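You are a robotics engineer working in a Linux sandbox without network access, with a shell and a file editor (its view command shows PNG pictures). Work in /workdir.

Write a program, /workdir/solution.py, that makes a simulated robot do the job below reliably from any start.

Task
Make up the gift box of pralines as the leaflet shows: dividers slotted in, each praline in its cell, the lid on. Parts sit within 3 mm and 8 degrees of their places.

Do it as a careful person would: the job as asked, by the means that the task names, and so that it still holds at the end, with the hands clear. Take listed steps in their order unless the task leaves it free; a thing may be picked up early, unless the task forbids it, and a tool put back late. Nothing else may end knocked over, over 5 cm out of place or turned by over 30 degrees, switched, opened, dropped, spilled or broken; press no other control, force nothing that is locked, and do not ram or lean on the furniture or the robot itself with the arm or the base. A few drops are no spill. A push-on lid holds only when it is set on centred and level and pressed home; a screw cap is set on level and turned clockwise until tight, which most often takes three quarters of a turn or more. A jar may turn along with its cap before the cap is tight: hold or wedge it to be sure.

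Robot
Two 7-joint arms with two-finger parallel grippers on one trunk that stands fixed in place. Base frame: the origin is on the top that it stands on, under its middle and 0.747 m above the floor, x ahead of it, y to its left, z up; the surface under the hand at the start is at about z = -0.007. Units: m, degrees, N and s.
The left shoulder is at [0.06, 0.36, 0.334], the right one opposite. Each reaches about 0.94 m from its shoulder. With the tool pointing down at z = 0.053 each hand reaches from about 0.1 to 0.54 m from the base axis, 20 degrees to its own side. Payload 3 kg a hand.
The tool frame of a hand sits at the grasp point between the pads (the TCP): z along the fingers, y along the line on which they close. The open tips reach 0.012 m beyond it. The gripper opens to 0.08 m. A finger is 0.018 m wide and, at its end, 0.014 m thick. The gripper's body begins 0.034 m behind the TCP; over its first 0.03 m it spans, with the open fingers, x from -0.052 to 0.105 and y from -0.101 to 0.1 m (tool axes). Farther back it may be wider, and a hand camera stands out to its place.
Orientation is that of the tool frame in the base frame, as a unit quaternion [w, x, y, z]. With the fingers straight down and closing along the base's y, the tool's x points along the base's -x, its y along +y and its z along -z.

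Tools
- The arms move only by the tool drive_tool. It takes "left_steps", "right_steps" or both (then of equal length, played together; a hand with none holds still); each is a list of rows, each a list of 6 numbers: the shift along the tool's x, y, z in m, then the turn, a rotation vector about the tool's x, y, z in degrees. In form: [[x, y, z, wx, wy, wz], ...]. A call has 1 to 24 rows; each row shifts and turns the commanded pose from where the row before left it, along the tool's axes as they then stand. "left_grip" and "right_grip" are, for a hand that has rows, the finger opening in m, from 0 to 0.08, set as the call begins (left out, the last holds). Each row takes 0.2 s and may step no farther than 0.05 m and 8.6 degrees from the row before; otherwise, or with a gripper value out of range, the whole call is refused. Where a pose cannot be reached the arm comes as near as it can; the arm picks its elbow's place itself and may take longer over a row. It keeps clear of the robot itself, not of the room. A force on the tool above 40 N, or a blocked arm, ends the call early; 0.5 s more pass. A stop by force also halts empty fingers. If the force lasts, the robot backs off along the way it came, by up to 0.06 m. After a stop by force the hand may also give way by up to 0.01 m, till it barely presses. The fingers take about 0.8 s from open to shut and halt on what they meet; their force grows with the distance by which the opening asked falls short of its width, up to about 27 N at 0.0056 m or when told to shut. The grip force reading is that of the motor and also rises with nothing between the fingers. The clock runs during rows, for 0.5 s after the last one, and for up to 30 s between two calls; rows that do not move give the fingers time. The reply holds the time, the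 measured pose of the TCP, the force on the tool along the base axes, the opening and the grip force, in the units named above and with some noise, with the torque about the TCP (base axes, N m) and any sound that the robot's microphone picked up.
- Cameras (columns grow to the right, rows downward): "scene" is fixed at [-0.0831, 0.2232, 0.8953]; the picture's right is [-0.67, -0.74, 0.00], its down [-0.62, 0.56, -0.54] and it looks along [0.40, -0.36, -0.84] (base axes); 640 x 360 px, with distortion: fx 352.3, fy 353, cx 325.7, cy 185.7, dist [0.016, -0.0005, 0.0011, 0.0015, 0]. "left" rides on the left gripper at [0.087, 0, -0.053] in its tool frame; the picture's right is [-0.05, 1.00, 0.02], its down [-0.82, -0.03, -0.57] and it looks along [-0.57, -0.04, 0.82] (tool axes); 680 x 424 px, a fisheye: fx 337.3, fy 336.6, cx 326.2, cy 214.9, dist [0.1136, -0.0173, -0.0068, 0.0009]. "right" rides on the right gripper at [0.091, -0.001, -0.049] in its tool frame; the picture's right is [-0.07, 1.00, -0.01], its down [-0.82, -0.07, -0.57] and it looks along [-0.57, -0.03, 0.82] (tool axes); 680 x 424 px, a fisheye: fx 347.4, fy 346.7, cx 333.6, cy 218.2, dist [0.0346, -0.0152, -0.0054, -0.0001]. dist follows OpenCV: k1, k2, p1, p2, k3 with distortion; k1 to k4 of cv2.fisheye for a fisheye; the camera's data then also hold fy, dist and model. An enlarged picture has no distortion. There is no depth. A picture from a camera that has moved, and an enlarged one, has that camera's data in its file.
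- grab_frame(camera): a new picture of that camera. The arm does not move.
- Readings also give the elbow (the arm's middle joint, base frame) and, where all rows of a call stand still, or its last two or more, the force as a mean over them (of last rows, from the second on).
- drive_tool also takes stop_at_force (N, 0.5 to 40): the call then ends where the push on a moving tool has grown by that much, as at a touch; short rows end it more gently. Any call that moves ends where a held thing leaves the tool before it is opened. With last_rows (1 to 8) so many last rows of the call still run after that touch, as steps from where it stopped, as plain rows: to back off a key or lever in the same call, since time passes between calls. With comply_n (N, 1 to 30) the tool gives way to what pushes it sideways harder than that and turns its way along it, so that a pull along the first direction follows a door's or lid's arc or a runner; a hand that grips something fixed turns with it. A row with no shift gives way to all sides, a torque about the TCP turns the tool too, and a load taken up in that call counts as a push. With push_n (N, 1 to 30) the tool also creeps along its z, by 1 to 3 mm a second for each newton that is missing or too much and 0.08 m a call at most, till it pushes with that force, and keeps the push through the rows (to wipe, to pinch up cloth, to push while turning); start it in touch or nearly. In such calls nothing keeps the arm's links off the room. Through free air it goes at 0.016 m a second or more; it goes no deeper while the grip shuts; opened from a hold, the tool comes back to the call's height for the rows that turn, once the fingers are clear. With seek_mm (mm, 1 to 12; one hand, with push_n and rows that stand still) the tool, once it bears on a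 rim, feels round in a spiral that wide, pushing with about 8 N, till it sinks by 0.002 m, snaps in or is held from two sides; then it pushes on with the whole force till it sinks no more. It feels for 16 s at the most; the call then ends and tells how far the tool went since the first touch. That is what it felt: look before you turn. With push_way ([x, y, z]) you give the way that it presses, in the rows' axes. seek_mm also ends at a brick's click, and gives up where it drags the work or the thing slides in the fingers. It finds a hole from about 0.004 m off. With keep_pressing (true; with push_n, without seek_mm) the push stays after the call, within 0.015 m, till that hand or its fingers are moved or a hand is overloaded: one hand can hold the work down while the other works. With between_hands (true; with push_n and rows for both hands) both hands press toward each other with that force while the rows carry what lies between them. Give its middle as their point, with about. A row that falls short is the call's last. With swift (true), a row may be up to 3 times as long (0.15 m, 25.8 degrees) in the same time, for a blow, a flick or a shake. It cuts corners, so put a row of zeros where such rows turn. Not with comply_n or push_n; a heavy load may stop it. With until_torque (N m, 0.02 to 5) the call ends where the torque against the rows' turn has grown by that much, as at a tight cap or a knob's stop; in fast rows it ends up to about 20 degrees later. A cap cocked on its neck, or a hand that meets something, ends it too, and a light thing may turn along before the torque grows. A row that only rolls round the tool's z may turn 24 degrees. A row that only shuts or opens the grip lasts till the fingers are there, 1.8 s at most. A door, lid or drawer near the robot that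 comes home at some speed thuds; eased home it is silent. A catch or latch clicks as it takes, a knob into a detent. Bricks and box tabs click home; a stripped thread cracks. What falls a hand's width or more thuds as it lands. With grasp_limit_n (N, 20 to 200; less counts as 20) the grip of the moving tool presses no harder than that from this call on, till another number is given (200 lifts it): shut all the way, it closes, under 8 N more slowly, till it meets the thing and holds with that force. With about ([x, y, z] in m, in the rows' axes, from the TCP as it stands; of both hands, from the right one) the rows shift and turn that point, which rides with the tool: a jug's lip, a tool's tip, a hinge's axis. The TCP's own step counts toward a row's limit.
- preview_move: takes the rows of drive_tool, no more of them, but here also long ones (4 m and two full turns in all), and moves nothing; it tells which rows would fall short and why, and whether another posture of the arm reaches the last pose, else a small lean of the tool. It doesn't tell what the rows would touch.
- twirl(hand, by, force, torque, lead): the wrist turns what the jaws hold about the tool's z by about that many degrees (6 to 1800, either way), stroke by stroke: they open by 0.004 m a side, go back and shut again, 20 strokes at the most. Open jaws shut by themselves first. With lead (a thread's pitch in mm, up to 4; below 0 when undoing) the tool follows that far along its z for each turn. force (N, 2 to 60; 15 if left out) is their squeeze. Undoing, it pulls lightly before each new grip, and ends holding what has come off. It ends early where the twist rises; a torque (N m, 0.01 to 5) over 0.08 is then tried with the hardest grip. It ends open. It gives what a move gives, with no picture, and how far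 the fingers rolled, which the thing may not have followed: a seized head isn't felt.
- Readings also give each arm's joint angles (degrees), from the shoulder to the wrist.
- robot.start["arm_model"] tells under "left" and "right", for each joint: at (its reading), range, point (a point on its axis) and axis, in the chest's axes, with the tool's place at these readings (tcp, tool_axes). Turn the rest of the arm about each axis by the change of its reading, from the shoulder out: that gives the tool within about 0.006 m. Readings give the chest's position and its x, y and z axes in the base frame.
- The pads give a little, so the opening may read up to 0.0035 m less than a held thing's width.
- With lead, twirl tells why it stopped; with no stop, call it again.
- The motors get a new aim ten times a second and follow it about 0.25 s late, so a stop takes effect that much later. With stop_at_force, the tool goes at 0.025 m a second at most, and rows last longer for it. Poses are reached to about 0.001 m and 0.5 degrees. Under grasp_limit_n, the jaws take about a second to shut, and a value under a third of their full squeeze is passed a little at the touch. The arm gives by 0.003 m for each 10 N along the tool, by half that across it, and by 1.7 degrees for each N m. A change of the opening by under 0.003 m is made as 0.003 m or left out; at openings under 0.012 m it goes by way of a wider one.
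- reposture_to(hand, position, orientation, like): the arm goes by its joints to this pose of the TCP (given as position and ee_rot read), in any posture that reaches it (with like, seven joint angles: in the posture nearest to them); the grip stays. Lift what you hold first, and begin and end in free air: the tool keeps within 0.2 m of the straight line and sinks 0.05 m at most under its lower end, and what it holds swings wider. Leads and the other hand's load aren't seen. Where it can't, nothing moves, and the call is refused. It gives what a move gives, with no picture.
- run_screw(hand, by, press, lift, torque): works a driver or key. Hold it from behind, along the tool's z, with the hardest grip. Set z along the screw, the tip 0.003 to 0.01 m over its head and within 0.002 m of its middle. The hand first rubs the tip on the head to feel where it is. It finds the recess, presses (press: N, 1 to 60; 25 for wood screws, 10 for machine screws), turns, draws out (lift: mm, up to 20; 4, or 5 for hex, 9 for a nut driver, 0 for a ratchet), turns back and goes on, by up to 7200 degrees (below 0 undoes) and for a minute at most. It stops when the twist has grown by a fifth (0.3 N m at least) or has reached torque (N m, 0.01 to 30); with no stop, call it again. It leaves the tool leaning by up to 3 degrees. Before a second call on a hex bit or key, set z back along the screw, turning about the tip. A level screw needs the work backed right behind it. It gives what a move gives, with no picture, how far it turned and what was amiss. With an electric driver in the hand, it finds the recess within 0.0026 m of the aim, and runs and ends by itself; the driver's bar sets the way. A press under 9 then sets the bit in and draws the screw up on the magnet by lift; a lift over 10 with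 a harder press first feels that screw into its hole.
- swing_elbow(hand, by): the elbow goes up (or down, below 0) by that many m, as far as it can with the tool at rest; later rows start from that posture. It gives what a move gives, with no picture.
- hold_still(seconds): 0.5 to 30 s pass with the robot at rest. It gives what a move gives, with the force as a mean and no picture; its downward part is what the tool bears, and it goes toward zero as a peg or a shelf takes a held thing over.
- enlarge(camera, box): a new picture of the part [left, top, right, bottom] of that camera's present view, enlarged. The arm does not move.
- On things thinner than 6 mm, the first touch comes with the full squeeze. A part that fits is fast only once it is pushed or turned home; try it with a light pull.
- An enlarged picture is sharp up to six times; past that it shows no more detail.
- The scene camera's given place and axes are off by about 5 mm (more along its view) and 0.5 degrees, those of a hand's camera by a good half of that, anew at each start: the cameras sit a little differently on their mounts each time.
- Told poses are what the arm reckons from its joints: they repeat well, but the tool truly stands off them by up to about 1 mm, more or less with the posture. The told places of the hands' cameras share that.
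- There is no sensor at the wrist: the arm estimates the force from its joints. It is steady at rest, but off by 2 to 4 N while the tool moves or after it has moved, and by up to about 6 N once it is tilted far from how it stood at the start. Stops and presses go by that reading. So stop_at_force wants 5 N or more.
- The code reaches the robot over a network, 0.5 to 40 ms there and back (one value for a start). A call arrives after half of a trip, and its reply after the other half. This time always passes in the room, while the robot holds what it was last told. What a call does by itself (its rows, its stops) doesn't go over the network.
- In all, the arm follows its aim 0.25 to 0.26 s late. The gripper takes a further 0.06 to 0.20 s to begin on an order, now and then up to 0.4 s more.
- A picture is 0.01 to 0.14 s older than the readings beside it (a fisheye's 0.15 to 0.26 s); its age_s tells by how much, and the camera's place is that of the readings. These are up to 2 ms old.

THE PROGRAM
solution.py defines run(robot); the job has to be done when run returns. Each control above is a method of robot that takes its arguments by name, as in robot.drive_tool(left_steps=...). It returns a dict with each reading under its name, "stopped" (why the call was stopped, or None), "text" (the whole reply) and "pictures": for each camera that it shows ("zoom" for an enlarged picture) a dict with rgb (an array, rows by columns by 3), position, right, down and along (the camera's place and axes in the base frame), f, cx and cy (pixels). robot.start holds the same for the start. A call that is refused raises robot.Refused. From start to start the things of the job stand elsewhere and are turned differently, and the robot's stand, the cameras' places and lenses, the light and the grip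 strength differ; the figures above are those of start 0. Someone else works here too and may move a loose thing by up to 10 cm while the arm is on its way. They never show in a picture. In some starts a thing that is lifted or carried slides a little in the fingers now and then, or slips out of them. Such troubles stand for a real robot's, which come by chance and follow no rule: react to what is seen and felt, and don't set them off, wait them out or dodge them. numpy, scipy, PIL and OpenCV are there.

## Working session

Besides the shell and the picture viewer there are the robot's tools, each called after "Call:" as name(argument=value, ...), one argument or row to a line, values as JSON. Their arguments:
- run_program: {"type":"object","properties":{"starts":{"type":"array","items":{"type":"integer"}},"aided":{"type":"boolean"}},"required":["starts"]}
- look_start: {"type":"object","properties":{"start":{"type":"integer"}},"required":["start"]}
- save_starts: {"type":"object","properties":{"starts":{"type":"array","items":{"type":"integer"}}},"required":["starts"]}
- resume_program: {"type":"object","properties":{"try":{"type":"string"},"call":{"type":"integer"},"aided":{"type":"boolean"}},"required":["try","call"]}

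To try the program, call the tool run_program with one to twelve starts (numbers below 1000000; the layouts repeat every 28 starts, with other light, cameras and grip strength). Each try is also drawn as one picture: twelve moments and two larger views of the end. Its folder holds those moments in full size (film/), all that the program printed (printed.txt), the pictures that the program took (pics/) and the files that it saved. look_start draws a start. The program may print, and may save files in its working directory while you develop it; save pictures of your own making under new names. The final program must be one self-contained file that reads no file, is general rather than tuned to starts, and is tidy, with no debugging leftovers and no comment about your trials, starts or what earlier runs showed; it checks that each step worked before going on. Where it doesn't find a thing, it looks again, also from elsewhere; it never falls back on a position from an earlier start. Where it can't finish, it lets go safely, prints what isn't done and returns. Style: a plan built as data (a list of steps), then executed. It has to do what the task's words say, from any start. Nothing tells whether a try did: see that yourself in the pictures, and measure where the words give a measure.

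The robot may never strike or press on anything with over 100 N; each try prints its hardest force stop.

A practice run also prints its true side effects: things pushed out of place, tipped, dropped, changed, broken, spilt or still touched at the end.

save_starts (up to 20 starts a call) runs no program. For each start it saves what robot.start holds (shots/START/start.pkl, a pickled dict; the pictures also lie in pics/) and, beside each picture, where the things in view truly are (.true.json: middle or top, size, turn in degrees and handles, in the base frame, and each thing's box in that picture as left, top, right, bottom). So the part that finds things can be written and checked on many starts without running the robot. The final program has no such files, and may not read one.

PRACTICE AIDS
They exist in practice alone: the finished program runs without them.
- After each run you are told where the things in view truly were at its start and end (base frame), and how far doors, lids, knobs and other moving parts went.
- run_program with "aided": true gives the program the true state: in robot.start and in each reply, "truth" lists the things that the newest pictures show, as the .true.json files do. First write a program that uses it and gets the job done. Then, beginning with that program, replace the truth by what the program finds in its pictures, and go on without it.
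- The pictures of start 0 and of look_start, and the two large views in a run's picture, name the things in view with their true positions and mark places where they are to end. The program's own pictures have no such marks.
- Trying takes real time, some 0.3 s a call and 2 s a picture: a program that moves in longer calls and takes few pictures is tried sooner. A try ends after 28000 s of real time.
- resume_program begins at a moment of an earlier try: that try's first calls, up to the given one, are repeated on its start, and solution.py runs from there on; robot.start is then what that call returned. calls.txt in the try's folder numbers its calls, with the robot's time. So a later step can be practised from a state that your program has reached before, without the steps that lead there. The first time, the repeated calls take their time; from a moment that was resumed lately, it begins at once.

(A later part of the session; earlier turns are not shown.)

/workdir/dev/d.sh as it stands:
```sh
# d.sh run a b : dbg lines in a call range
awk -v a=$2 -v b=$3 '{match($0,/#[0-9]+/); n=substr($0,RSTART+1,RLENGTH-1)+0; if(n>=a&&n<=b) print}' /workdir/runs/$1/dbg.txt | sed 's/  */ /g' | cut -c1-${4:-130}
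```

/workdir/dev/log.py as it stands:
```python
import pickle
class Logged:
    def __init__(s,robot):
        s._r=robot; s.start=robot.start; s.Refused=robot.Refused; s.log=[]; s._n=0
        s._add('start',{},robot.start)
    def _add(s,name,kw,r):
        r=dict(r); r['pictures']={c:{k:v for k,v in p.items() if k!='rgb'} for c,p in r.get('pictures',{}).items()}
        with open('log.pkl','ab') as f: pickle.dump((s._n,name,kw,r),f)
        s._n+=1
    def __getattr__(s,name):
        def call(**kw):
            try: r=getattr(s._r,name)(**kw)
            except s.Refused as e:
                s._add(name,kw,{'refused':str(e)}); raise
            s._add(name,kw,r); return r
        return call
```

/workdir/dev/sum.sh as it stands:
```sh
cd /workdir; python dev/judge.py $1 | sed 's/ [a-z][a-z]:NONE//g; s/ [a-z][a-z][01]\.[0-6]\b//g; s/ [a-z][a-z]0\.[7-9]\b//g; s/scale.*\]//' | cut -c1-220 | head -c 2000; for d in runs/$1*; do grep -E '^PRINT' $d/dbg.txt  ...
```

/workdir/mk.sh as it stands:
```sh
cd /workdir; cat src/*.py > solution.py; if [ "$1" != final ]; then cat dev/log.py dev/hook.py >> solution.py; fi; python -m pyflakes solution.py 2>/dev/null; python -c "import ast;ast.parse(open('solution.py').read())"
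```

```bash
cd /workdir; cat src/g_hand.py src/h_plan.py; cat dev/probe_full.py
```

```text
# ---------------------------------------------------------------- driving a hand

class Setback(Exception):
    """Something did not go as planned; the step is taken up again."""


class Hand:
    def __init__(self, robot, side):
        self.robot, self.side = robot, side
        self.held = self.grasp = self.in_hand = None
        self.balked = []
        self.note(robot.start)
        self.aim = self.pose
        self.told_mount = self.mount = inverse(self.pose) @ told_camera(self.picture())

    def call(self, control, **arguments):
        try:
            return control(**arguments)
        except self.robot.Refused as refusal:
            raise Setback(f"a call was refused: {refusal}") from None

    def note(self, reply):
        w, x, y, z = reply[f"{self.side}_ee_rot"]
        self.pose = frame(reply[f"{self.side}_position"], Rotation.from_quat([x, y, z, w]).as_matrix())
        self.posture = np.array(reply[f"{self.side}_joint angles"], float)
        self.opening, self.squeeze = reply[f"{self.side}_opening"], reply[f"{self.side}_finger_force"]
        self.stopped, self.fell_short = reply["stopped"], any("out of reach" in reading for reading in reply)

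    def drive(self, rows, grip=None, **options):
        if grip is not None:
            options[f"{self.side}_grip"] = float(np.clip(grip, 0, 0.08))
        self.note(self.call(self.robot.drive_tool, **{f"{self.side}_steps": np.asarray(rows, float).tolist()}, **options))

    def grip(self, opening):
        self.drive(np.zeros((1, 6)), opening)
        if self.stopped:
            self.aim = self.pose

    def pause(self):
        self.note(self.robot.hold_still(seconds=0.5))

    def pinch(self, width):
        """Hold something frail lightly: close to just short of it and, unless the jaws came too near, shut by their smallest step."""
        for play in (0.95, 0.9, 0.85, 1.8, 0.8, 0.6, 0.35, 0.1):
            self.grip(width + play * MM)
            if self.squeeze < 0.7 and self.opening > width + (play - 0.35) * MM:
                self.grip(self.opening - 2.3 * MM)
                if self.squeeze > 1.3:
                    return
            self.grip(width + 8 * MM)

    def is_holding(self):
        return self.opening > 1.5 * MM and self.squeeze > 0.7

    def false_alarm(self):
        """A call may end on a light grip being reported lost, although it holds."""
        return "left the tool" in (self.stopped or "") and self.is_holding()

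    def arrive(self, goal):
        """Rows go on from the commanded pose, which is known better than the measured one unless the arm fell short."""
        self.aim = self.pose if self.stopped or differ(self.pose, goal, 1.3 * MM, 0.7) else goal

    def move(self, *goals, pace=0.02, patience=5, **options):
        """Go straight through poses, at most pace metres a row; with stop_at_force, a touch may end it."""
        poses = [self.aim]
        for start, goal in zip((self.aim, *goals), goals):
            step = step_of(inverse(start) @ goal)
            count = int(np.ceil(max(length(step[:3]), length(step[3:]) / 300, pace) / pace))
            poses += [start @ nudge(step * (k + 1) / count) for k in range(count)]
        rows = [step_of(inverse(a) @ b) for a, b in zip(poses, poses[1:] + poses[-1:])]
        for some in np.array_split(rows, -(-len(rows) // 24)):
            self.drive(some, **options)
            if self.stopped or self.fell_short:
                break
        self.arrive(goals[-1])
        if patience and self.false_alarm():
            reached = np.argmin([apart(self.pose, pose)[0] for pose in poses[:-1]])
            self.move(*poses[reached + 1:], pace=1.1 * pace, patience=patience - 1, **options)
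        elif self.stopped:
            if "stop_at_force" not in options:
                raise Setback(self.stopped)
        elif self.fell_short and differ(self.pose, goals[-1], 0.004, 2.5):
            self.balked.append(self.posture)
            raise Setback(f"the {self.side} hand did not get to its place")

    def reposture(self, q):
        """Go by the joints to a posture nearby, or by rows where that is refused."""
        pose = tool_pose(self.side, q)
        x, y, z, w = Rotation.from_matrix(pose[:3, :3]).as_quat().tolist()
        try:
            self.note(self.robot.reposture_to(hand=self.side, position=pose[:3, 3].tolist(), orientation=[w, x, y, z], like=q.tolist()))
            self.arrive(pose)
        except self.robot.Refused:
            self.move(*(tool_pose(self.side, between) for between in np.linspace(self.posture, q, 4)[1:]))

    def travel(self, goal, room):
        """Go to a posture; False if there is no way."""
        way = next((way for attempt in range(6) if (way := room.path(self.posture, goal, self.load(), attempt)) is not None), None)
        if way is None:
            self.balked.append(goal)
            return False
        for q in corners_on(way):
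            for _ in range(6):
                self.reposture(q)
                if not self.false_alarm():
                    break
            if self.stopped or self.held and not self.is_holding():
                raise Setback(self.stopped or f"the {self.held.name} slipped out")
        return True

    def load(self):
        """Balls that cover the fingers and what they hold, in the tool's frame."""
        balls = [(0, side * (self.opening / 2 + y), z, radius)
                 for side in (1, -1) for y, z, radius in ((0.007, 0.002, 0.011), (0.022, -0.02, 0.016))]
        if self.held is not None:
            radius = self.held.body[1, 2] / 2
            spans = [np.linspace(-half, half, 1 + int(half / 0.018)) for half in np.maximum(self.held.body[1, :2] - radius, 0)]
            balls += [(*carry(self.in_hand, (x, y, radius)), radius) for x, y in itertools.product(*spans)]
        return np.array(balls)

    def picture(self, window=None):
        if window is None:
            return self.robot.grab_frame(camera=self.side)["pictures"][self.side]
        return self.call(self.robot.enlarge, camera=self.side, box=window)["pictures"]["zoom"]

    def look(self, window=None):
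        picture = self.picture(window)
        return Shot(picture, told_camera(picture) @ inverse(self.told_mount), self.mount, self.opening)

    def look_closer(self, shot, points, margin=12):
        """An enlarged picture of the part of the present view that shows the points."""
        pixels = shot.pixels(points)
        middle, half = (pixels.max(0) + pixels.min(0)) / 2, np.ptp(pixels, axis=0) / 2 + margin
        size = np.array(shot.tones.shape[1::-1])
        low = np.clip(middle - half, 0, size - 40)
        return self.look([int(v) for v in (*low, *np.clip(middle + half, low + 40, size))])

    def calibrate(self):
        """Find where the camera truly sits from where it sees the finger pads."""
        self.grip(0.08)
        pads = pads_shape(self.opening)
        shot = self.look_closer(self.look(), carry(self.pose, pads(None)[:, :3]), 45)
        shot.screens = []
        fit = best_of(track([shot], pads, shot.tool, 1.0, [slack, slack, slack, 0.3, 0.3, 0.3, 0]) for slack in (3, 4, 6))
        if fit.score > 0.7:
            self.mount = inverse(fit.pose) @ shot.camera


# ---------------------------------------------------------------- the plan

# holds: places along the part at which it may be held, and tips: the finger tips' height on it (mm);
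# turns, seat_turns: the turns of the hand at which it is taken and put in; gape, width: the opening
# before the grip and in it; slack: the freedom of its fit as its seat is checked; play: how far to the
# side and upward of their places its corners may then be seen (mm).
Kind = namedtuple("Kind", "body shape holds tips turns seat_turns gape width slack play")
KINDS = {
    "long divider": Kind(LONG, divider_shape(LONG), (-60, -80, -20, 20), 4, (0, 180), (0, 180), 0.02, 0.003,
                         (0.3, 2, 0, 0.5, 0, 1, 0), (2.8, 3)),
    "short divider": Kind(SHORT, divider_shape(SHORT), (18, -18), 4, (0, 180), (0, 180), 0.02, 0.003,
                          (0.3, 2, 0, 0.5, 0, 2.6, 0), (2.8, 3)),
    "lid": Kind(LID, lid_shape, (0,), 36, (90, 270), (0, 180), 0.045, 0.023, (2, 2, 3, 2, 1, 0.7, 0), (6, 8)),
    **{flavour: Kind(PRALINE, praline_shape(flavour), (0,), 14, range(0, 360, 10), (45, 135, 225, 315), 0.0335, 0.0249,
                     (1.5, 1.5, 0.3, 0, 0, 0, 0), (2.2, 4)) for flavour in FLAVOURS}}

# The leaflet's view from above, and the order in which it has the pralines put in.
FROM_ABOVE = (("orange", "milk", "pistachio", "cherry", "white", "dark"),
              ("dark", "white", "cherry", "pistachio", "milk", "orange"))
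FILLING_ORDER = ("white", "dark", "pistachio", "cherry", "orange", "milk")

# What goes into the box; a seat is (x, y, z, yaw) in the box's frame.
Item = namedtuple("Item", "name seat")
DIVIDERS = [Item("long divider", (0, 0, FLOOR, 0)), *(Item("short divider", (k * CELL, 0, FLOOR, 90)) for k in (-2, 2, -1, 1, 0))]
PRALINES = [Item(flavour, ((row.index(flavour) - 2.5) * CELL, (0.5 - k) * CELL, FLOOR, 0))
            for flavour in FILLING_ORDER for k, row in enumerate(FROM_ABOVE)]

Step = namedtuple("Step", "action item")


def closing_steps():
    """Before the lid hides them, the pralines are looked over once more."""
    return [*(Step("look_over", item) for item in sorted(PRALINES, key=lambda item: item.seat)),
            Step("put", Item("lid", (0, 0, FLANGE[1, 2], 0)))]


def make_plan():
    """The steps, in the leaflet's order."""
    return [Step("put", item) for item in DIVIDERS + PRALINES] + closing_steps()


def resumed(robot,k):
    job=Job(robot); job.racked={}; job.find_dividers=lambda:None; fb=job.find_box
    def find_box():
        fb(); job.done=items()[:k]; del job.find_box
    job.find_box=find_box; job.survey(); return job
def slip(job,step,dice,share=None):
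    """carry toward the seat by rows and lose the part on the way"""
    hand=job.hand; seats=[job.seat(step)@turned(2,t) for t in hand.held.kind.seat_turns]
    _,q,_=job.handiest(hand,job.box@seats@inverse(hand.in_hand),RISE); way=job.room(hand).path(hand.posture,q,hand.load(),0)
    if way is None: way=np.array([hand.posture]*2+[q])
    k=int(np.clip(round((dice.uniform(0,1.1) if share is None else share)*len(way))-1,0,len(way)-2))
    if k: hand.travel(way[k],job.room(hand))
    d=unit(tool_pose(hand.side,way[k+1])[:3,3]-hand.pose[:3,3])*dice.uniform(.015,.035); d[2]=0; o=hand.opening
    try: hand.move(frame(-1.5*d)@hand.aim)
    except Setback: pass
    hand.drive([[*(d@hand.aim[:3,:3]),0,0,0]]*3,o+.007); hand.aim=hand.pose; hand.pause(); hand.aim=hand.pose
    dbg('!! #%d forced slip'%(_L[0]._n-1),step.name,hand.pose[:3,3],'speed %.2f'%(length(d)*5),str(hand.stopped)[:30])

_run0=_run
def _run(robot):
    place=Job.place; todo=[]; D=[]
    def slipping(job,item):
        if not D:
            D.append(np.random.default_rng(int(job.scale*1e5))); todo.extend([PRALINES[k] for k in D[0].choice(12,NP,replace=False)]+[closing_steps()[-1].item]*NL)
        if item in todo:
            todo.remove(item); slip(job,item,D[0],D[0].choice([D[0].uniform(0,1),1.1],p=[.75,.25])); raise Setback('forced')
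        place(job,item)
    Job.place=slipping; _run0(robot)
NP,NL=1,2
```

```bash
cd /workdir; sh mk.sh; cat dev/probe_full.py >> solution.py; python -c "import ast;ast.parse(open('solution.py').read())"; grep -n "def items" -r dev/*.py src/*.py | head -3; cat dev/hook.py | head -c 3000
```

```text
dev/hook.py:57:def items(): return [i for a,i in make_plan() if a=="put"]
dev/lib.py:57:def items(): return [i for a,i in make_plan() if a=="put"]


# ======== dev hooks
import pickle, time, traceback
_DBG=open('dbg.txt','w')
_print=print
def dbg(*a): _print(*a,file=_DBG,flush=True)
def _ps(f): return 'p %s yaw %.2f tilt %s s %.4f score %.2f share %.2f'%((f.pose[:3,3]*1000).round(1),yaw_of(f.pose),np.degrees(f.pose[:2,2]).round(2),f.scale,f.score,f.share)
np.set_printoptions(suppress=True,linewidth=200,precision=4)
_track,_L=track,[None]
def _marks(shot,shape,f,screens=()):
    pc=shape(carry(inverse(f.pose),shot.eye)/f.scale); pc=pc[shot.sees(carry(f.pose,pc[:,:3]*f.scale),screens)]
    if len(pc)<8: return None
    _,st,of=Trace(shot,pc,lambda p,m=0: carry(f.pose,p*f.scale)).profiles()
    return carry(f.pose,pc[:,:3]*f.scale),(st*np.exp(-.5*(of/1.2)**2)).max(1)
def track(shots,shape,pose,scale,slack,screens=()):
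    import sys
    f=_track(shots,shape,pose,scale,slack,screens); fr=sys._getframe(1); shot=shots[-1]
    while fr.f_code.co_name in ('<genexpr>','<listcomp>','best_of','<lambda>','track_fallen'): fr=fr.f_back
    if fr.f_code.co_name=='measure_fallen': return f
    who=fr.f_code.co_name
    if not who.startswith('find_') or who in('find_box','find_stray'):
        dbg('   #%d'%(_L[0]._n-1),who,_ps(f) if who not in('see_held','check') else '%s score %.2f share %.2f'%((step_of(inverse(shot.tool if who=='see_held' else pose)@f.pose)*[1e3,1e3,1e3,1,1,1]).round(1),f.score,f.share))
        with open('fits.pkl','ab') as o: pickle.dump((_L[0]._n-1,who,pose,scale,slack,tuple(f),shot.camera,shot.tool,shot.opening,_marks(shot,shape,f,screens)),o)
    return f
def _wrap(cls,name):
    old=getattr(cls,name)
    def new(self,*a,**k):
        dbg('#%d %s %s'%(_L[0]._n,name,' '.join(x.name for x in a if isinstance(x,(Item,Part)))),'cpu %.0f'%time.process_time())
        try: r=old(self,*a,**k)
        except Setback as e:
            dbg('!! #%d %s: %s'%(_L[0]._n-1,name,e)); raise
        if name=='survey': dbg('scale %.4f table %.4f'%(self.scale,self.table),'leaflet',_ps(self.leaflet),[p.name[:2] for p in self.loose])
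        if name=='find_pralines': dbg('    #%d'%_L[0]._n,_D[0])
        if name=='make_room' and apart(r,a[1])[0]>.001: dbg('!! shifted %.3f'%apart(r,a[1])[0])
        if name=='choose': dbg('   ',r[1].side,r[0].pose[:3,3],'lean %.0f'%np.degrees(np.arcsin(r[2][2,0])),r[3].round())
        return r
    setattr(cls,name,new)
for _n in ('survey','pick','place','check','put_in','choose','recover','find_box','find_dividers','find_lid','find_pralines','right_divider','right_praline','hand_over','find_stray','set_down','make_room','draw_tray','look_over','take_fallen'):
    if hasattr(Job,_n): _wrap(Job,_n)
_run=globals().get('run')
def run(robot):
    _L[0]=robot=Logged(robot)
    try: _run(robot)
    except Exception as e:
        _print('END:',repr(e)[:80]); dbg(traceback.format_exc())
    for c in ('left','right','scene'): robot.grab_frame(camera=c)
    dbg('END cpu %.0f'%time.process_time())
def print(*a): dbg('PRINT #%d'%(_L[0]._n-1),*a)
_is_good=is_good
def is_good(fit,score):
```

Call:
run_program(
  starts=[224,226,227,229,230,232,233,235,236,238,240,241],
  aided=true,
)

```text
start 224: the program ran to its end; ended at 1743 s after 1393 calls; force stops 0; side effects: none; picture: runs/051_start224/film.png
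truly, at the start (base frame, m): long praline box middle [0.217, -0.178, 0.001], turned -150.0 degrees; long gold divider middle [0.267, 0.133, 0.007], turned -82.0 degrees; short gold divider middle [0.183, 0.201, 0.007], turned -82.0 degrees; short gold divider middle [0.188, 0.161, 0.007], turned -82.0 degrees; short gold divider middle [0.194, 0.122, 0.007], turned -82.0 degrees; short gold divider middle [0.199, 0.083, 0.007], turned -82.0 degrees; short gold divider middle [0.205, 0.044, 0.007], turned -82.0 degrees; dark praline middle [0.411, -0.453, 0.01], turned -1.0 degrees; white praline middle [0.374, -0.546, 0.01], turned 64.0 degrees; cherry praline middle [0.411, -0.495, 0.01], turned 139.0 degrees; pistachio praline middle [0.47, -0.386, 0.01], turned -80.0 degrees; milk praline middle [0.348, -0.377, 0.01], turned -44.0 degrees; orange praline middle [0.396, -0.41, 0.01], turned 72.0 degrees; dark praline middle [0.493, -0.492, 0.01], turned -128.0 degrees; white praline middle [0.458, -0.45, 0.01], turned 145.0 degrees; cherry praline middle [0.359, -0.493, 0.01], turned 165.0 degrees
truly, at the end (base frame, m): long praline box middle [0.255, -0.159, 0.001], turned -150.0 degrees; long gold divider middle [0.255, -0.159, 0.003], turned 30.0 degrees; short gold divider middle [0.254, -0.159, 0.003], turned -150.0 degrees; short gold divider middle [0.291, -0.138, 0.003], turned 30.0 degrees; short gold divider middle [0.219, -0.18, 0.003], turned 30.0 degrees; short gold divider middle [0.327, -0.118, 0.003], turned -150.0 degrees; short gold divider middle [0.183, -0.2, 0.003], turned 30.0 degrees; dark praline middle [0.411, -0.453, 0.01], turned -1.0 degrees; white praline middle [0.336, -0.203, 0.007], turned 89.0 degrees; cherry praline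 middle [0.411, -0.495, 0.01], turned 139.0 degrees; pistachio praline middle [0.47, -0.386, 0.01], turned -80.0 degrees; milk praline middle [0.348, -0.377, 0.01], turned -44.0 degrees; orange praline middle [0.396, -0.41, 0.01], turned 72.0 degrees; dark praline middle [0.465, -0.545, 0.01], turned -129.0 degrees; white praline middle [0.298, -0.11, 0.01], turned 169.0 degrees; cherry praline middle [0.359, -0.493, 0.01], turned 165.0 degrees

start 226: the program ran to its end; ended at 784 s after 655 calls; force stops 0; side effects: none; picture: runs/051_start226/film.png
truly, at the start (base frame, m): long praline box middle [0.284, 0.081, -0.001], turned -164.0 degrees; long gold divider middle [0.324, 0.409, 0.005], turned -135.0 degrees; short gold divider middle [0.327, 0.512, 0.005], turned -135.0 degrees; short gold divider middle [0.301, 0.485, 0.005], turned -135.0 degrees; short gold divider middle [0.274, 0.458, 0.005], turned -135.0 degrees; short gold divider middle [0.248, 0.432, 0.005], turned -135.0 degrees; short gold divider middle [0.221, 0.405, 0.005], turned -135.0 degrees; dark praline middle [0.163, -0.106, 0.007], turned 110.0 degrees; white praline middle [0.282, -0.228, 0.007], turned -154.0 degrees; cherry praline middle [0.144, -0.141, 0.007], turned -87.0 degrees; pistachio praline middle [0.286, -0.134, 0.007], turned -104.0 degrees; milk praline middle [0.228, -0.254, 0.007], turned -133.0 degrees; orange praline middle [0.228, -0.202, 0.007], turned 58.0 degrees; dark praline middle [0.224, -0.15, 0.007], turned -31.0 degrees; white praline middle [0.213, -0.081, 0.007], turned -150.0 degrees; cherry praline middle [0.169, -0.237, 0.007], turned -6.0 degrees
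truly, at the end (base frame, m): long praline box middle [0.282, 0.089, -0.001], turned -164.0 degrees; long gold divider middle [0.282, 0.09, 0.001], turned -164.0 degrees; short gold divider middle [0.206, 0.067, 0.001], turned -164.0 degrees; short gold divider middle [0.358, 0.112, 0.001], turned -164.0 degrees; short gold divider middle [0.244, 0.078, 0.001], turned -164.0 degrees; short gold divider middle [0.32, 0.101, 0.001], turned -164.0 degrees; short gold divider middle [0.282, 0.09, 0.001], turned -163.0 degrees; dark praline middle [0.37, 0.135, 0.007], turned 151.0 degrees; white praline middle [0.23, 0.054, 0.007], turned -153.0 degrees; cherry praline middle [0.295, 0.114, 0.007], turned -146.0 degrees; pistachio praline middle [0.257, 0.103, 0.007], turned -112.0 degrees; milk praline middle [0.228, -0.254, 0.007], turned -133.0 degrees; orange praline middle [0.228, -0.202, 0.007], turned 58.0 degrees; dark praline middle [0.191, 0.043, 0.007], turned -30.0 degrees; white praline middle [0.333, 0.124, 0.007], turned -109.0 degrees; cherry praline middle [0.154, -0.276, 0.008], turned -28.0 degrees

start 227: the program ran to its end; ended at 1098 s after 906 calls; force stops 0; side effects: none; picture: runs/051_start227/film.png
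truly, at the start (base frame, m): long praline box middle [0.264, -0.167, 0.002], turned 92.0 degrees; long gold divider middle [0.227, 0.182, 0.008], turned -74.0 degrees; short gold divider middle [0.134, 0.237, 0.008], turned -74.0 degrees; short gold divider middle [0.145, 0.199, 0.008], turned -74.0 degrees; short gold divider middle [0.156, 0.161, 0.008], turned -74.0 degrees; short gold divider middle [0.167, 0.123, 0.008], turned -74.0 degrees; short gold divider middle [0.179, 0.085, 0.008], turned -74.0 degrees; dark praline middle [0.438, -0.534, 0.01], turned 77.0 degrees; white praline middle [0.38, -0.411, 0.01], turned 16.0 degrees; cherry praline middle [0.373, -0.509, 0.01], turned 168.0 degrees; pistachio praline middle [0.323, -0.446, 0.01], turned -180.0 degrees; milk praline middle [0.432, -0.376, 0.01], turned 89.0 degrees; orange praline middle [0.388, -0.368, 0.01], turned -101.0 degrees; dark praline middle [0.394, -0.558, 0.01], turned -66.0 degrees; white praline middle [0.459, -0.457, 0.01], turned -95.0 degrees; cherry praline middle [0.338, -0.383, 0.01], turned 134.0 degrees
truly, at the end (base frame, m): long praline box middle [0.256, -0.168, 0.002], turned 91.0 degrees; long gold divider middle [0.256, -0.168, 0.004], turned 91.0 degrees; short gold divider middle [0.257, -0.167, 0.004], turned -89.0 degrees; short gold divider middle [0.256, -0.127, 0.004], turned -89.0 degrees; short gold divider middle [0.257, -0.209, 0.004], turned -89.0 degrees; short gold divider middle [0.256, -0.085, 0.004], turned -89.0 degrees; short gold divider middle [0.258, -0.251, 0.004], turned -89.0 degrees; dark praline middle [0.235, -0.063, 0.01], turned 162.0 degrees; white praline middle [0.277, -0.23, 0.01], turned -7.0 degrees; cherry praline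 middle [0.278, -0.188, 0.01], turned 23.0 degrees; pistachio praline middle [0.277, -0.147, 0.01], turned -123.0 degrees; milk praline middle [0.238, -0.23, 0.01], turned 95.0 degrees; orange praline middle [0.237, -0.272, 0.01], turned -85.0 degrees; dark praline middle [0.279, -0.271, 0.01], turned -60.0 degrees; white praline middle [0.236, -0.105, 0.01], turned 11.0 degrees; cherry praline middle [0.235, -0.148, 0.01], turned -170.0 degrees

start 229: the program ran to its end; ended at 1202 s after 1025 calls; force stops 0; side effects: none; picture: runs/051_start229/film.png
truly, at the start (base frame, m): long praline box middle [0.308, -0.118, 0.003], turned -137.0 degrees; long gold divider middle [0.233, 0.187, 0.009], turned -57.0 degrees; short gold divider middle [0.126, 0.213, 0.008], turned -57.0 degrees; short gold divider middle [0.148, 0.179, 0.008], turned -57.0 degrees; short gold divider middle [0.17, 0.146, 0.008], turned -57.0 degrees; short gold divider middle [0.192, 0.113, 0.008], turned -57.0 degrees; short gold divider middle [0.214, 0.079, 0.008], turned -57.0 degrees; dark praline middle [0.33, -0.42, 0.011], turned 135.0 degrees; white praline middle [0.418, -0.506, 0.011], turned 94.0 degrees; cherry praline middle [0.427, -0.37, 0.011], turned 163.0 degrees; pistachio praline middle [0.394, -0.296, 0.011], turned -20.0 degrees; milk praline middle [0.363, -0.5, 0.011], turned -117.0 degrees; orange praline middle [0.482, -0.361, 0.011], turned 34.0 degrees; dark praline middle [0.46, -0.307, 0.011], turned -51.0 degrees; white praline middle [0.469, -0.469, 0.011], turned -34.0 degrees; cherry praline middle [0.402, -0.413, 0.011], turned 53.0 degrees
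truly, at the end (base frame, m): long praline box middle [0.313, -0.123, 0.003], turned -137.0 degrees; long gold divider middle [0.313, -0.123, 0.005], turned 43.0 degrees; short gold divider middle [0.313, -0.123, 0.004], turned -137.0 degrees; short gold divider middle [0.343, -0.094, 0.004], turned -137.0 degrees; short gold divider middle [0.283, -0.152, 0.004], turned -137.0 degrees; short gold divider middle [0.374, -0.066, 0.004], turned 43.0 degrees; short gold divider middle [0.252, -0.18, 0.004], turned -137.0 degrees; dark praline middle [0.251, -0.21, 0.011], turned 123.0 degrees; white praline middle [0.282, -0.18, 0.011], turned 151.0 degrees; cherry praline middle [0.316, -0.094, 0.011], turned -128.0 degrees; pistachio praline middle [0.284, -0.121, 0.011], turned -2.0 degrees; milk praline middle [0.373, -0.096, 0.011], turned -29.0 degrees; orange praline middle [0.222, -0.179, 0.011], turned 2.0 degrees; dark praline middle [0.376, -0.035, 0.011], turned -12.0 degrees; white praline middle [0.346, -0.065, 0.011], turned 50.0 degrees; cherry praline middle [0.313, -0.153, 0.011], turned 106.0 degrees

start 230: the program ran to its end; ended at 807 s after 633 calls; force stops 0; side effects: none; picture: runs/051_start230/film.png
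truly, at the start (base frame, m): long praline box middle [0.209, -0.135, 0.0], turned 39.0 degrees; long gold divider middle [0.282, 0.173, 0.006], turned -69.0 degrees; short gold divider middle [0.187, 0.22, 0.006], turned -69.0 degrees; short gold divider middle [0.201, 0.184, 0.006], turned -69.0 degrees; short gold divider middle [0.214, 0.147, 0.006], turned -69.0 degrees; short gold divider middle [0.228, 0.111, 0.006], turned -69.0 degrees; short gold divider middle [0.242, 0.075, 0.006], turned -69.0 degrees; dark praline middle [0.219, -0.329, 0.008], turned -5.0 degrees; white praline middle [0.216, -0.489, 0.008], turned -84.0 degrees; cherry praline middle [0.273, -0.407, 0.008], turned 158.0 degrees; pistachio praline middle [0.335, -0.492, 0.008], turned 21.0 degrees; milk praline middle [0.32, -0.297, 0.008], turned -148.0 degrees; orange praline middle [0.293, -0.474, 0.008], turned -157.0 degrees; dark praline middle [0.347, -0.369, 0.008], turned -5.0 degrees; white praline middle [0.221, -0.428, 0.008], turned 143.0 degrees; cherry praline middle [0.221, -0.373, 0.008], turned 149.0 degrees
truly, at the end (base frame, m): long praline box middle [0.232, -0.122, 0.0], turned 39.0 degrees; long gold divider middle [0.232, -0.122, 0.002], turned 39.0 degrees; short gold divider middle [0.233, -0.122, 0.002], turned 39.0 degrees; short gold divider middle [0.264, -0.096, 0.002], turned 38.0 degrees; short gold divider middle [0.2, -0.147, 0.002], turned 38.0 degrees; short gold divider middle [0.295, -0.071, 0.002], turned -142.0 degrees; short gold divider middle [0.169, -0.172, 0.002], turned -141.0 degrees; dark praline middle [0.165, -0.201, 0.009], turned -62.0 degrees; white praline middle [0.267, -0.068, 0.009], turned -62.0 degrees; cherry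 praline middle [0.234, -0.093, 0.009], turned -149.0 degrees; pistachio praline middle [0.26, -0.125, 0.009], turned 115.0 degrees; milk praline middle [0.32, -0.297, 0.008], turned -148.0 degrees; orange praline middle [0.293, -0.474, 0.008], turned -157.0 degrees; dark praline middle [0.299, -0.043, 0.009], turned 59.0 degrees; white praline middle [0.198, -0.177, 0.009], turned -73.0 degrees; cherry praline middle [0.168, -0.353, 0.006], turned -152.0 degrees

start 232: the program ran to its end; ended at 1460 s after 1145 calls; force stops 0; side effects: none; picture: runs/051_start232/film.png
truly, at the start (base frame, m): long praline box middle [0.174, 0.151, 0.001], turned -10.0 degrees; long gold divider middle [0.319, 0.376, 0.006], turned -90.0 degrees; short gold divider middle [0.246, 0.455, 0.006], turned -90.0 degrees; short gold divider middle [0.246, 0.416, 0.006], turned -90.0 degrees; short gold divider middle [0.246, 0.377, 0.006], turned -90.0 degrees; short gold divider middle [0.245, 0.338, 0.006], turned -90.0 degrees; short gold divider middle [0.245, 0.298, 0.006], turned -90.0 degrees; dark praline middle [0.35, -0.006, 0.009], turned 7.0 degrees; white praline middle [0.332, -0.197, 0.009], turned -11.0 degrees; cherry praline middle [0.399, -0.176, 0.009], turned -3.0 degrees; pistachio praline middle [0.375, -0.05, 0.009], turned 59.0 degrees; milk praline middle [0.287, -0.184, 0.009], turned -119.0 degrees; orange praline middle [0.241, -0.016, 0.009], turned 39.0 degrees; dark praline middle [0.385, -0.096, 0.009], turned -79.0 degrees; white praline middle [0.299, 0.008, 0.009], turned 145.0 degrees; cherry praline middle [0.261, -0.094, 0.009], turned 142.0 degrees
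truly, at the end (base frame, m): long praline box middle [0.173, 0.159, 0.001], turned -10.0 degrees; long gold divider middle [0.173, 0.159, 0.002], turned -10.0 degrees; short gold divider middle [0.254, 0.145, 0.002], turned 170.0 degrees; short gold divider middle [0.213, 0.152, 0.002], turned 170.0 degrees; short gold divider middle [0.173, 0.159, 0.002], turned 171.0 degrees; short gold divider middle [0.133, 0.166, 0.002], turned 170.0 degrees; short gold divider middle [0.092, 0.173, 0.002], turned 170.0 degrees; dark praline middle [0.069, 0.157, 0.009], turned -137.0 degrees; white praline middle [0.238, 0.169, 0.009], turned 15.0 degrees; cherry praline middle [0.197, 0.176, 0.009], turned 72.0 degrees; pistachio praline middle [0.19, 0.136, 0.009], turned 94.0 degrees; milk praline middle [0.116, 0.19, 0.009], turned -174.0 degrees; orange praline middle [0.271, 0.123, 0.009], turned 34.0 degrees; dark praline middle [0.278, 0.163, 0.009], turned -14.0 degrees; white praline middle [0.109, 0.15, 0.009], turned -179.0 degrees; cherry praline middle [0.149, 0.143, 0.009], turned -100.0 degrees

start 233: the program ran to its end; ended at 975 s after 842 calls; force stops 0; side effects: none; picture: runs/051_start233/film.png
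truly, at the start (base frame, m): long praline box middle [0.282, 0.018, 0.002], turned -170.0 degrees; long gold divider middle [0.328, 0.24, 0.007], turned -84.0 degrees; short gold divider middle [0.249, 0.31, 0.007], turned -84.0 degrees; short gold divider middle [0.253, 0.272, 0.007], turned -84.0 degrees; short gold divider middle [0.256, 0.233, 0.007], turned -84.0 degrees; short gold divider middle [0.26, 0.195, 0.007], turned -84.0 degrees; short gold divider middle [0.264, 0.157, 0.007], turned -84.0 degrees; dark praline middle [0.234, -0.144, 0.01], turned 165.0 degrees; white praline middle [0.344, -0.272, 0.01], turned 165.0 degrees; cherry praline middle [0.245, -0.328, 0.01], turned -41.0 degrees; pistachio praline middle [0.343, -0.324, 0.01], turned -162.0 degrees; milk praline middle [0.288, -0.32, 0.01], turned 61.0 degrees; orange praline middle [0.242, -0.277, 0.01], turned 104.0 degrees; dark praline middle [0.335, -0.147, 0.01], turned 96.0 degrees; white praline middle [0.283, -0.256, 0.01], turned 32.0 degrees; cherry praline middle [0.321, -0.231, 0.01], turned 16.0 degrees
truly, at the end (base frame, m): long praline box middle [0.28, 0.024, 0.002], turned -170.0 degrees; long gold divider middle [0.279, 0.024, 0.004], turned 10.0 degrees; short gold divider middle [0.28, 0.024, 0.003], turned -170.0 degrees; short gold divider middle [0.32, 0.031, 0.003], turned -170.0 degrees; short gold divider middle [0.24, 0.017, 0.003], turned -170.0 degrees; short gold divider middle [0.359, 0.038, 0.003], turned -170.0 degrees; short gold divider middle [0.2, 0.01, 0.003], turned -170.0 degrees; dark praline middle [0.377, 0.062, 0.01], turned 180.0 degrees; white praline middle [0.337, 0.055, 0.01], turned 150.0 degrees; cherry praline middle [0.263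, 0.001, 0.01], turned -115.0 degrees; pistachio praline middle [0.257, 0.041, 0.01], turned 143.0 degrees; milk praline middle [0.343, 0.016, 0.01], turned -24.0 degrees; orange praline middle [0.383, 0.022, 0.01], turned 143.0 degrees; dark praline middle [0.184, -0.013, 0.01], turned 61.0 degrees; white praline middle [0.223, -0.006, 0.01], turned 17.0 degrees; cherry praline middle [0.296, 0.047, 0.01], turned 9.0 degrees

start 235: the program ran to its end; ended at 1093 s after 927 calls; force stops 0; side effects: none; picture: runs/051_start235/film.png
truly, at the start (base frame, m): long praline box middle [0.298, 0.142, 0.007], turned -21.0 degrees; long gold divider middle [0.345, 0.361, 0.013], turned -136.0 degrees; short gold divider middle [0.35, 0.465, 0.013], turned -136.0 degrees; short gold divider middle [0.323, 0.438, 0.013], turned -136.0 degrees; short gold divider middle [0.296, 0.412, 0.013], turned -136.0 degrees; short gold divider middle [0.269, 0.386, 0.013], turned -136.0 degrees; short gold divider middle [0.242, 0.36, 0.013], turned -136.0 degrees; dark praline middle [0.308, -0.151, 0.016], turned 152.0 degrees; white praline middle [0.282, -0.269, 0.016], turned 76.0 degrees; cherry praline middle [0.368, -0.24, 0.016], turned 91.0 degrees; pistachio praline middle [0.341, -0.105, 0.016], turned -37.0 degrees; milk praline middle [0.38, -0.278, 0.016], turned -105.0 degrees; orange praline middle [0.383, -0.088, 0.016], turned -60.0 degrees; dark praline middle [0.432, -0.187, 0.016], turned 31.0 degrees; white praline middle [0.432, -0.278, 0.016], turned 173.0 degrees; cherry praline middle [0.411, -0.221, 0.016], turned -64.0 degrees
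truly, at the end (base frame, m): long praline box middle [0.301, 0.149, 0.007], turned -22.0 degrees; long gold divider middle [0.301, 0.149, 0.009], turned 158.0 degrees; short gold divider middle [0.375, 0.119, 0.009], turned 158.0 degrees; short gold divider middle [0.228, 0.178, 0.009], turned 158.0 degrees; short gold divider middle [0.338, 0.134, 0.009], turned 158.0 degrees; short gold divider middle [0.265, 0.164, 0.009], turned 158.0 degrees; short gold divider middle [0.301, 0.149, 0.009], turned 158.0 degrees; dark praline middle [0.4, 0.129, 0.015], turned -159.0 degrees; white praline middle [0.363, 0.145, 0.015], turned 58.0 degrees; cherry praline middle [0.327, 0.159, 0.015], turned 165.0 degrees; pistachio praline middle [0.313, 0.124, 0.015], turned -34.0 degrees; milk praline middle [0.252, 0.191, 0.015], turned -83.0 degrees; orange praline middle [0.386, 0.093, 0.015], turned -19.0 degrees; dark praline middle [0.202, 0.168, 0.015], turned 94.0 degrees; white praline middle [0.239, 0.154, 0.015], turned -114.0 degrees; cherry praline middle [0.277, 0.138, 0.015], turned -27.0 degrees

start 236: the program ran to its end; ended at 914 s after 776 calls; force stops 0; side effects: none; picture: runs/051_start236/film.png
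truly, at the start (base frame, m): long praline box middle [0.276, 0.016, 0.007], turned 20.0 degrees; long gold divider middle [0.345, 0.243, 0.013], turned -95.0 degrees; short gold divider middle [0.28, 0.324, 0.013], turned -95.0 degrees; short gold divider middle [0.277, 0.286, 0.013], turned -95.0 degrees; short gold divider middle [0.274, 0.248, 0.013], turned -95.0 degrees; short gold divider middle [0.271, 0.211, 0.013], turned -95.0 degrees; short gold divider middle [0.268, 0.173, 0.013], turned -95.0 degrees; dark praline middle [0.333, -0.308, 0.015], turned -132.0 degrees; white praline middle [0.41, -0.279, 0.015], turned 2.0 degrees; cherry praline middle [0.368, -0.358, 0.015], turned 9.0 degrees; pistachio praline middle [0.313, -0.236, 0.015], turned 79.0 degrees; milk praline middle [0.368, -0.25, 0.015], turned -53.0 degrees; orange praline middle [0.402, -0.319, 0.015], turned -12.0 degrees; dark praline middle [0.428, -0.369, 0.015], turned 69.0 degrees; white praline middle [0.313, -0.191, 0.015], turned -140.0 degrees; cherry praline middle [0.29, -0.304, 0.015], turned -18.0 degrees
truly, at the end (base frame, m): long praline box middle [0.278, 0.011, 0.007], turned 20.0 degrees; long gold divider middle [0.278, 0.011, 0.009], turned -160.0 degrees; short gold divider middle [0.278, 0.011, 0.009], turned 20.0 degrees; short gold divider middle [0.315, 0.024, 0.009], turned 20.0 degrees; short gold divider middle [0.241, -0.003, 0.009], turned 20.0 degrees; short gold divider middle [0.353, 0.038, 0.009], turned -160.0 degrees; short gold divider middle [0.203, -0.016, 0.009], turned 20.0 degrees; dark praline middle [0.192, -0.041, 0.015], turned -177.0 degrees; white praline middle [0.328, 0.05, 0.015], turned 16.0 degrees; cherry praline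 middle [0.289, 0.037, 0.015], turned 109.0 degrees; pistachio praline middle [0.303, -0.001, 0.015], turned 74.0 degrees; milk praline middle [0.341, 0.012, 0.015], turned -8.0 degrees; orange praline middle [0.178, -0.005, 0.015], turned -16.0 degrees; dark praline middle [0.365, 0.063, 0.015], turned 144.0 degrees; white praline middle [0.229, -0.029, 0.015], turned -134.0 degrees; cherry praline middle [0.266, -0.014, 0.015], turned -27.0 degrees

start 238: the program ran to its end; ended at 1103 s after 945 calls; force stops 0; side effects: none; picture: runs/051_start238/film.png
truly, at the start (base frame, m): long praline box middle [0.21, 0.112, 0.005], turned -2.0 degrees; long gold divider middle [0.359, 0.311, 0.01], turned -125.0 degrees; short gold divider middle [0.344, 0.412, 0.01], turned -125.0 degrees; short gold divider middle [0.322, 0.382, 0.01], turned -125.0 degrees; short gold divider middle [0.301, 0.351, 0.01], turned -125.0 degrees; short gold divider middle [0.28, 0.32, 0.01], turned -125.0 degrees; short gold divider middle [0.258, 0.289, 0.01], turned -125.0 degrees; dark praline middle [0.269, -0.289, 0.013], turned 135.0 degrees; white praline middle [0.28, -0.186, 0.013], turned -54.0 degrees; cherry praline middle [0.388, -0.266, 0.013], turned 150.0 degrees; pistachio praline middle [0.352, -0.31, 0.013], turned 115.0 degrees; milk praline middle [0.304, -0.127, 0.013], turned 27.0 degrees; orange praline middle [0.344, -0.188, 0.013], turned 160.0 degrees; dark praline middle [0.228, -0.295, 0.013], turned -175.0 degrees; white praline middle [0.228, -0.223, 0.013], turned -97.0 degrees; cherry praline middle [0.396, -0.215, 0.013], turned -89.0 degrees
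truly, at the end (base frame, m): long praline box middle [0.213, 0.121, 0.005], turned -2.0 degrees; long gold divider middle [0.213, 0.121, 0.007], turned -2.0 degrees; short gold divider middle [0.135, 0.124, 0.007], turned 178.0 degrees; short gold divider middle [0.292, 0.118, 0.007], turned 178.0 degrees; short gold divider middle [0.174, 0.122, 0.007], turned 178.0 degrees; short gold divider middle [0.253, 0.119, 0.007], turned 178.0 degrees; short gold divider middle [0.213, 0.121, 0.007], turned 178.0 degrees; dark praline middle [0.313, 0.135, 0.013], turned 33.0 degrees; white praline middle [0.273, 0.136, 0.013], turned -139.0 degrees; cherry praline middle [0.192, 0.102, 0.013], turned -136.0 degrees; pistachio praline middle [0.232, 0.1, 0.013], turned -152.0 degrees; milk praline middle [0.271, 0.099, 0.013], turned 50.0 degrees; orange praline middle [0.115, 0.144, 0.013], turned 119.0 degrees; dark praline middle [0.114, 0.105, 0.013], turned 165.0 degrees; white praline middle [0.152, 0.103, 0.013], turned -144.0 degrees; cherry praline middle [0.233, 0.139, 0.013], turned -6.0 degrees

start 240: the program ran to its end; ended at 885 s after 755 calls; force stops 0; side effects: none; picture: runs/051_start240/film.png
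truly, at the start (base frame, m): long praline box middle [0.322, -0.199, 0.004], turned -129.0 degrees; long gold divider middle [0.249, 0.109, 0.01], turned -109.0 degrees; short gold divider middle [0.205, 0.207, 0.009], turned -109.0 degrees; short gold divider middle [0.192, 0.17, 0.009], turned -109.0 degrees; short gold divider middle [0.18, 0.132, 0.009], turned -109.0 degrees; short gold divider middle [0.167, 0.095, 0.009], turned -109.0 degrees; short gold divider middle [0.155, 0.058, 0.009], turned -109.0 degrees; dark praline middle [0.318, -0.443, 0.012], turned 36.0 degrees; white praline middle [0.428, -0.551, 0.012], turned -132.0 degrees; cherry praline middle [0.318, -0.572, 0.012], turned 70.0 degrees; pistachio praline middle [0.285, -0.468, 0.012], turned 109.0 degrees; milk praline middle [0.371, -0.46, 0.012], turned -120.0 degrees; orange praline middle [0.333, -0.495, 0.012], turned -65.0 degrees; dark praline middle [0.369, -0.544, 0.012], turned 27.0 degrees; white praline middle [0.423, -0.595, 0.012], turned 38.0 degrees; cherry praline middle [0.408, -0.488, 0.012], turned -50.0 degrees
truly, at the end (base frame, m): long praline box middle [0.316, -0.196, 0.004], turned -130.0 degrees; long gold divider middle [0.316, -0.196, 0.006], turned -130.0 degrees; short gold divider middle [0.316, -0.196, 0.006], turned -130.0 degrees; short gold divider middle [0.343, -0.165, 0.006], turned -130.0 degrees; short gold divider middle [0.29, -0.228, 0.006], turned -130.0 degrees; short gold divider middle [0.37, -0.134, 0.006], turned -130.0 degrees; short gold divider middle [0.264, -0.259, 0.006], turned -130.0 degrees; dark praline middle [0.266, -0.289, 0.012], turned 54.0 degrees; white praline middle [0.291, -0.257, 0.012], turned -137.0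 degrees; cherry praline middle [0.319, -0.225, 0.012], turned 56.0 degrees; pistachio praline middle [0.345, -0.194, 0.012], turned 94.0 degrees; milk praline middle [0.261, -0.23, 0.012], turned -85.0 degrees; orange praline middle [0.233, -0.262, 0.012], turned -51.0 degrees; dark praline middle [0.368, -0.106, 0.012], turned 93.0 degrees; white praline middle [0.341, -0.136, 0.012], turned 93.0 degrees; cherry praline middle [0.314, -0.168, 0.012], turned -5.0 degrees

start 241: the program ran to its end; ended at 1049 s after 928 calls; force stops 0; side effects: pb praline0 broken; picture: runs/051_start241/film.png
truly, at the start (base frame, m): long praline box middle [0.349, -0.084, -0.001], turned -2.0 degrees; long gold divider middle [0.289, 0.222, 0.004], turned -100.0 degrees; short gold divider middle [0.233, 0.307, 0.004], turned -100.0 degrees; short gold divider middle [0.227, 0.271, 0.004], turned -100.0 degrees; short gold divider middle [0.221, 0.234, 0.004], turned -100.0 degrees; short gold divider middle [0.214, 0.197, 0.004], turned -100.0 degrees; short gold divider middle [0.208, 0.161, 0.004], turned -100.0 degrees; dark praline middle [0.373, -0.344, 0.006], turned 51.0 degrees; white praline middle [0.458, -0.452, 0.006], turned -22.0 degrees; cherry praline middle [0.393, -0.437, 0.006], turned 1.0 degrees; pistachio praline middle [0.432, -0.363, 0.006], turned -22.0 degrees; milk praline middle [0.42, -0.407, 0.006], turned 177.0 degrees; orange praline middle [0.48, -0.391, 0.006], turned -172.0 degrees; dark praline middle [0.352, -0.29, 0.006], turned 80.0 degrees; white praline middle [0.333, -0.341, 0.006], turned 161.0 degrees; cherry praline middle [0.399, -0.303, 0.006], turned -174.0 degrees
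truly, at the end (base frame, m): long praline box middle [0.35, -0.088, -0.001], turned -2.0 degrees; long gold divider middle [0.35, -0.088, 0.0], turned -2.0 degrees; short gold divider middle [0.35, -0.088, 0.0], turned -1.0 degrees; short gold divider middle [0.389, -0.09, 0.0], turned -1.0 degrees; short gold divider middle [0.311, -0.087, 0.0], turned -2.0 degrees; short gold divider middle [0.428, -0.09, 0.0], turned 178.0 degrees; short gold divider middle [0.272, -0.086, 0.0], turned -2.0 degrees; dark praline middle [0.447, -0.071, 0.006], turned -128.0 degrees; white praline middle [0.409, -0.071, 0.006], turned 41.0 degrees; cherry praline middle [0.329, -0.107, 0.006], turned 24.0 degrees; pistachio praline middle [0.331, -0.068, 0.006], turned 31.0 degrees; milk praline middle [0.292, -0.066, 0.006], turned -140.0 degrees; orange praline middle [0.254, -0.066, 0.006], turned -89.0 degrees; dark praline middle [0.251, -0.105, 0.006], turned 82.0 degrees; white praline middle [0.291, -0.105, 0.006], turned -156.0 degrees; cherry praline middle [0.371, -0.069, 0.006], turned -121.0 degrees
```

```bash
cd /workdir; sh dev/sum.sh 051 | cut -c1-260 | head -c 7000; python dev/t_first.py 051 | tail -n 3 | head -c 800
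```

```text
051_start224 
051_start226  da1.9 ch9.4z58t1
051_start227  wh2.1 da2.1 mi1.9
051_start229  ch2.1
051_start230 
051_start232  or2.2
051_start233  sh0.0t2
051_start235  ch1.8 mi1.8
051_start236 
051_start238  sh0.8t1 wh2.7 da2.4
051_start240  da2.8
051_start241  da1.8
224 #215 short divider: stopped (right hand): the held thing left the tool
224 #395 white: forced.
224 #495 white: the white was not found again.
224 #596 white: the white was not found again.
224 #737 white: the white was not found again.
224 #839 white: the white was not found again.
224 #939 white: the white was not found again.
224 #1039 white: the white was not found again.
224 #1164 white: the white was not found again.
224 #1263 white: the white was not found again.
226 #405 cherry: forced.
226 #434 cherry: no hand gets over the place.
226 #461 cherry: no hand gets over the place.
226 #484 cherry: no hand gets over the place.
226 #507 cherry: no hand gets over the place.
226 #532 cherry: no hand gets over the place.
226 #564 cherry: no hand gets over the place.
226 #593 cherry: no hand gets over the place.
226 #615 cherry: no hand gets over the place.
226 #647 cherry: no hand gets over the place.
227 #268 white: the white is not where it was.
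227 #362 pistachio: stopped (right hand): the held thing left the tool
227 #670 lid: stopped in row 5 (left hand): the held thing left the tool
227 #738 lid: forced.
227 #824 lid: forced.
229 #365 pistachio: forced.
229 #389 pistachio: the fingers met something over the pistachio.
229 #411 pistachio: the fingers met something over the pistachio.
229 #433 pistachio: the fingers met something over the pistachio.
229 #456 pistachio: the fingers met something over the pistachio.
229 #698 lid: forced.
229 #877 lid: forced.
229 #908 lid: the lid slipped out.
230 #439 cherry: forced.
230 #461 cherry: no hand gets over the place.
230 #487 cherry: no hand gets over the place.
230 #500 cherry: no hand gets over the place.
230 #524 cherry: no hand gets over the place.
230 #551 cherry: no hand gets over the place.
230 #563 cherry: no hand gets over the place.
230 #581 cherry: no hand gets over the place.
230 #602 cherry: no hand gets over the place.
230 #625 cherry: no hand gets over the place.
232 #406 cherry: forced.
232 #472 cherry: the cherry is not where it was.
232 #711 lid: forced.
232 #823 lid: forced.
232 #941 lid: the box is not where it was.
232 #963 lid: the box is not where it was.
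232 #984 lid: the box is not where it was.
232 #1005 lid: the box is not where it was.
232 #1026 lid: the box is not where it was.
232 #1047 lid: the box is not where it was.
233 #471 milk: forced.
233 #607 lid: forced.
233 #692 lid: forced.
235 #447 orange: the orange is not where it was.
235 #472 orange: forced.
235 #654 lid: forced.
235 #790 lid: forced.
236 #373 cherry: forced.
236 #598 lid: forced.
236 #686 lid: forced.
238 #303 dark: forced.
238 #669 lid: forced.
238 #762 lid: forced.
240 #293 dark: forced.
240 #573 lid: stopped (left hand): the held thing left the tool
240 #643 lid: forced.
241 #270 dark: forced.
241 #316 dark: the fingers missed the dark.
241 #367 dark: the fingers missed the dark.
241 #762 lid: forced.
241 #829 lid: forced.
60 0.0 [(12.0, 19, 0), (22.0, 30, 0), (32.0, 9, 0), (42.0, 1, 0), (50.0, 1, 0)] ex sd 0.6545206957706199
```

```bash
cd /workdir; sh dev/d.sh 051_start224 385 500 170 | grep -v sight | head -c 4000; cat dev/ov.py | head -c 1500
```

```text
 #385 see_held [ -0.2 -0.1 -0.4 179.4 0. -14.6] score 0.56 share 0.72
!! #395 forced slip white [ 0.1966 -0.2023 0.0791] speed 0.17 None
PRINT #395 Setback with the white: forced.
#396 recover white cpu 73
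#399 find_stray white cpu 73
 #416 measured p [ 295.2 -115.8 17.7] yaw 136.09 tilt [-31.1 37.02] s 1.0427 score 0.40 share 0.65
 #445 measured p [315.5 441.8 13.2] yaw 93.14 tilt [-4.27 43.32] s 1.0427 score 0.27 share 1.00
 #463 measured p [ 173.3 -201.2 25.8] yaw -70.74 tilt [ 27.16 -47.17] s 1.0427 score 0.28 share 1.00
 #476 measured p [345.4 463.9 6.4] yaw -99.84 tilt [ 2.41 -56.09] s 1.0427 score 0.25 share 1.00
 #491 measured p [ 194.4 -187.1 29.3] yaw -53.27 tilt [ 26.81 -46.99] s 1.0427 score 0.33 share 1.00
!! #495 find_stray: the white was not found again
!! #495 recover: the white was not found again
PRINT #495 Setback with the white: the white was not found again.
#496 recover white cpu 107
#499 find_pralines cpu 107
"""ov.py run cols width x0 y0 x1 y1 calls... : crops with the logged fits drawn -> v/a.png"""
from lib import *
def fits_of(run):
    F=[]
    with open(run+'/fits.pkl','rb') as f:
        while True:
            try: F.append(pickle.load(f))
            except EOFError: return F
def shot_of(B,e): p=B[max(k for k in B if k<=e[0])]; rgb(p); return Shot(p,e[7],inverse(e[7])@e[6],e[8])
def opened(name):
    run=glob.glob('runs/'+name+('*' if len(name)<4 else ''))[0]; L,P=load(run); return L,{p['n']:p for p in P.values()},fits_of(run)
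def sheet(ims,cols):
    while len(ims)%cols: ims.append(ims[0]*0)
    cv2.imwrite('v/a.png',np.vstack([np.hstack(ims[i:i+cols]) for i in range(0,len(ims),cols)]))
def cut(s,fits,w,x0,y0,x1,y1,text=''):
    k=w/(x1-x0); im=overlay(s,fits,k,False)[int(y0*k):int(y0*k)+int((y1-y0)*k),int(x0*k):int(x0*k)+w]
    return label(im[::-1,::-1].copy(),text)
if __name__=='__main__':
    L,B,F=opened(sys.argv[1]); cols,w,x0,y0,x1,y1=map(int,sys.argv[2:8])
    sheet([cut(shot_of(B,[e for e in F if e[0]==n][0]),[e[9] for e in F if e[0]==n],w,x0,y0,x1,y1,n) for n in [min((e[0] for e in F),key=lambda k:abs(k-int(a))) for a in sys.argv[8:]]],cols)
def around(s,fits,p,half,w,text=''):
    u,v=np.clip(s.pixels(np.asarray(p)).astype(int),half,[680-half,424-half]); return cv2.resize(cut(s,fits,w,u-half,v-half,u+half,v+half,text),(w,w))
```

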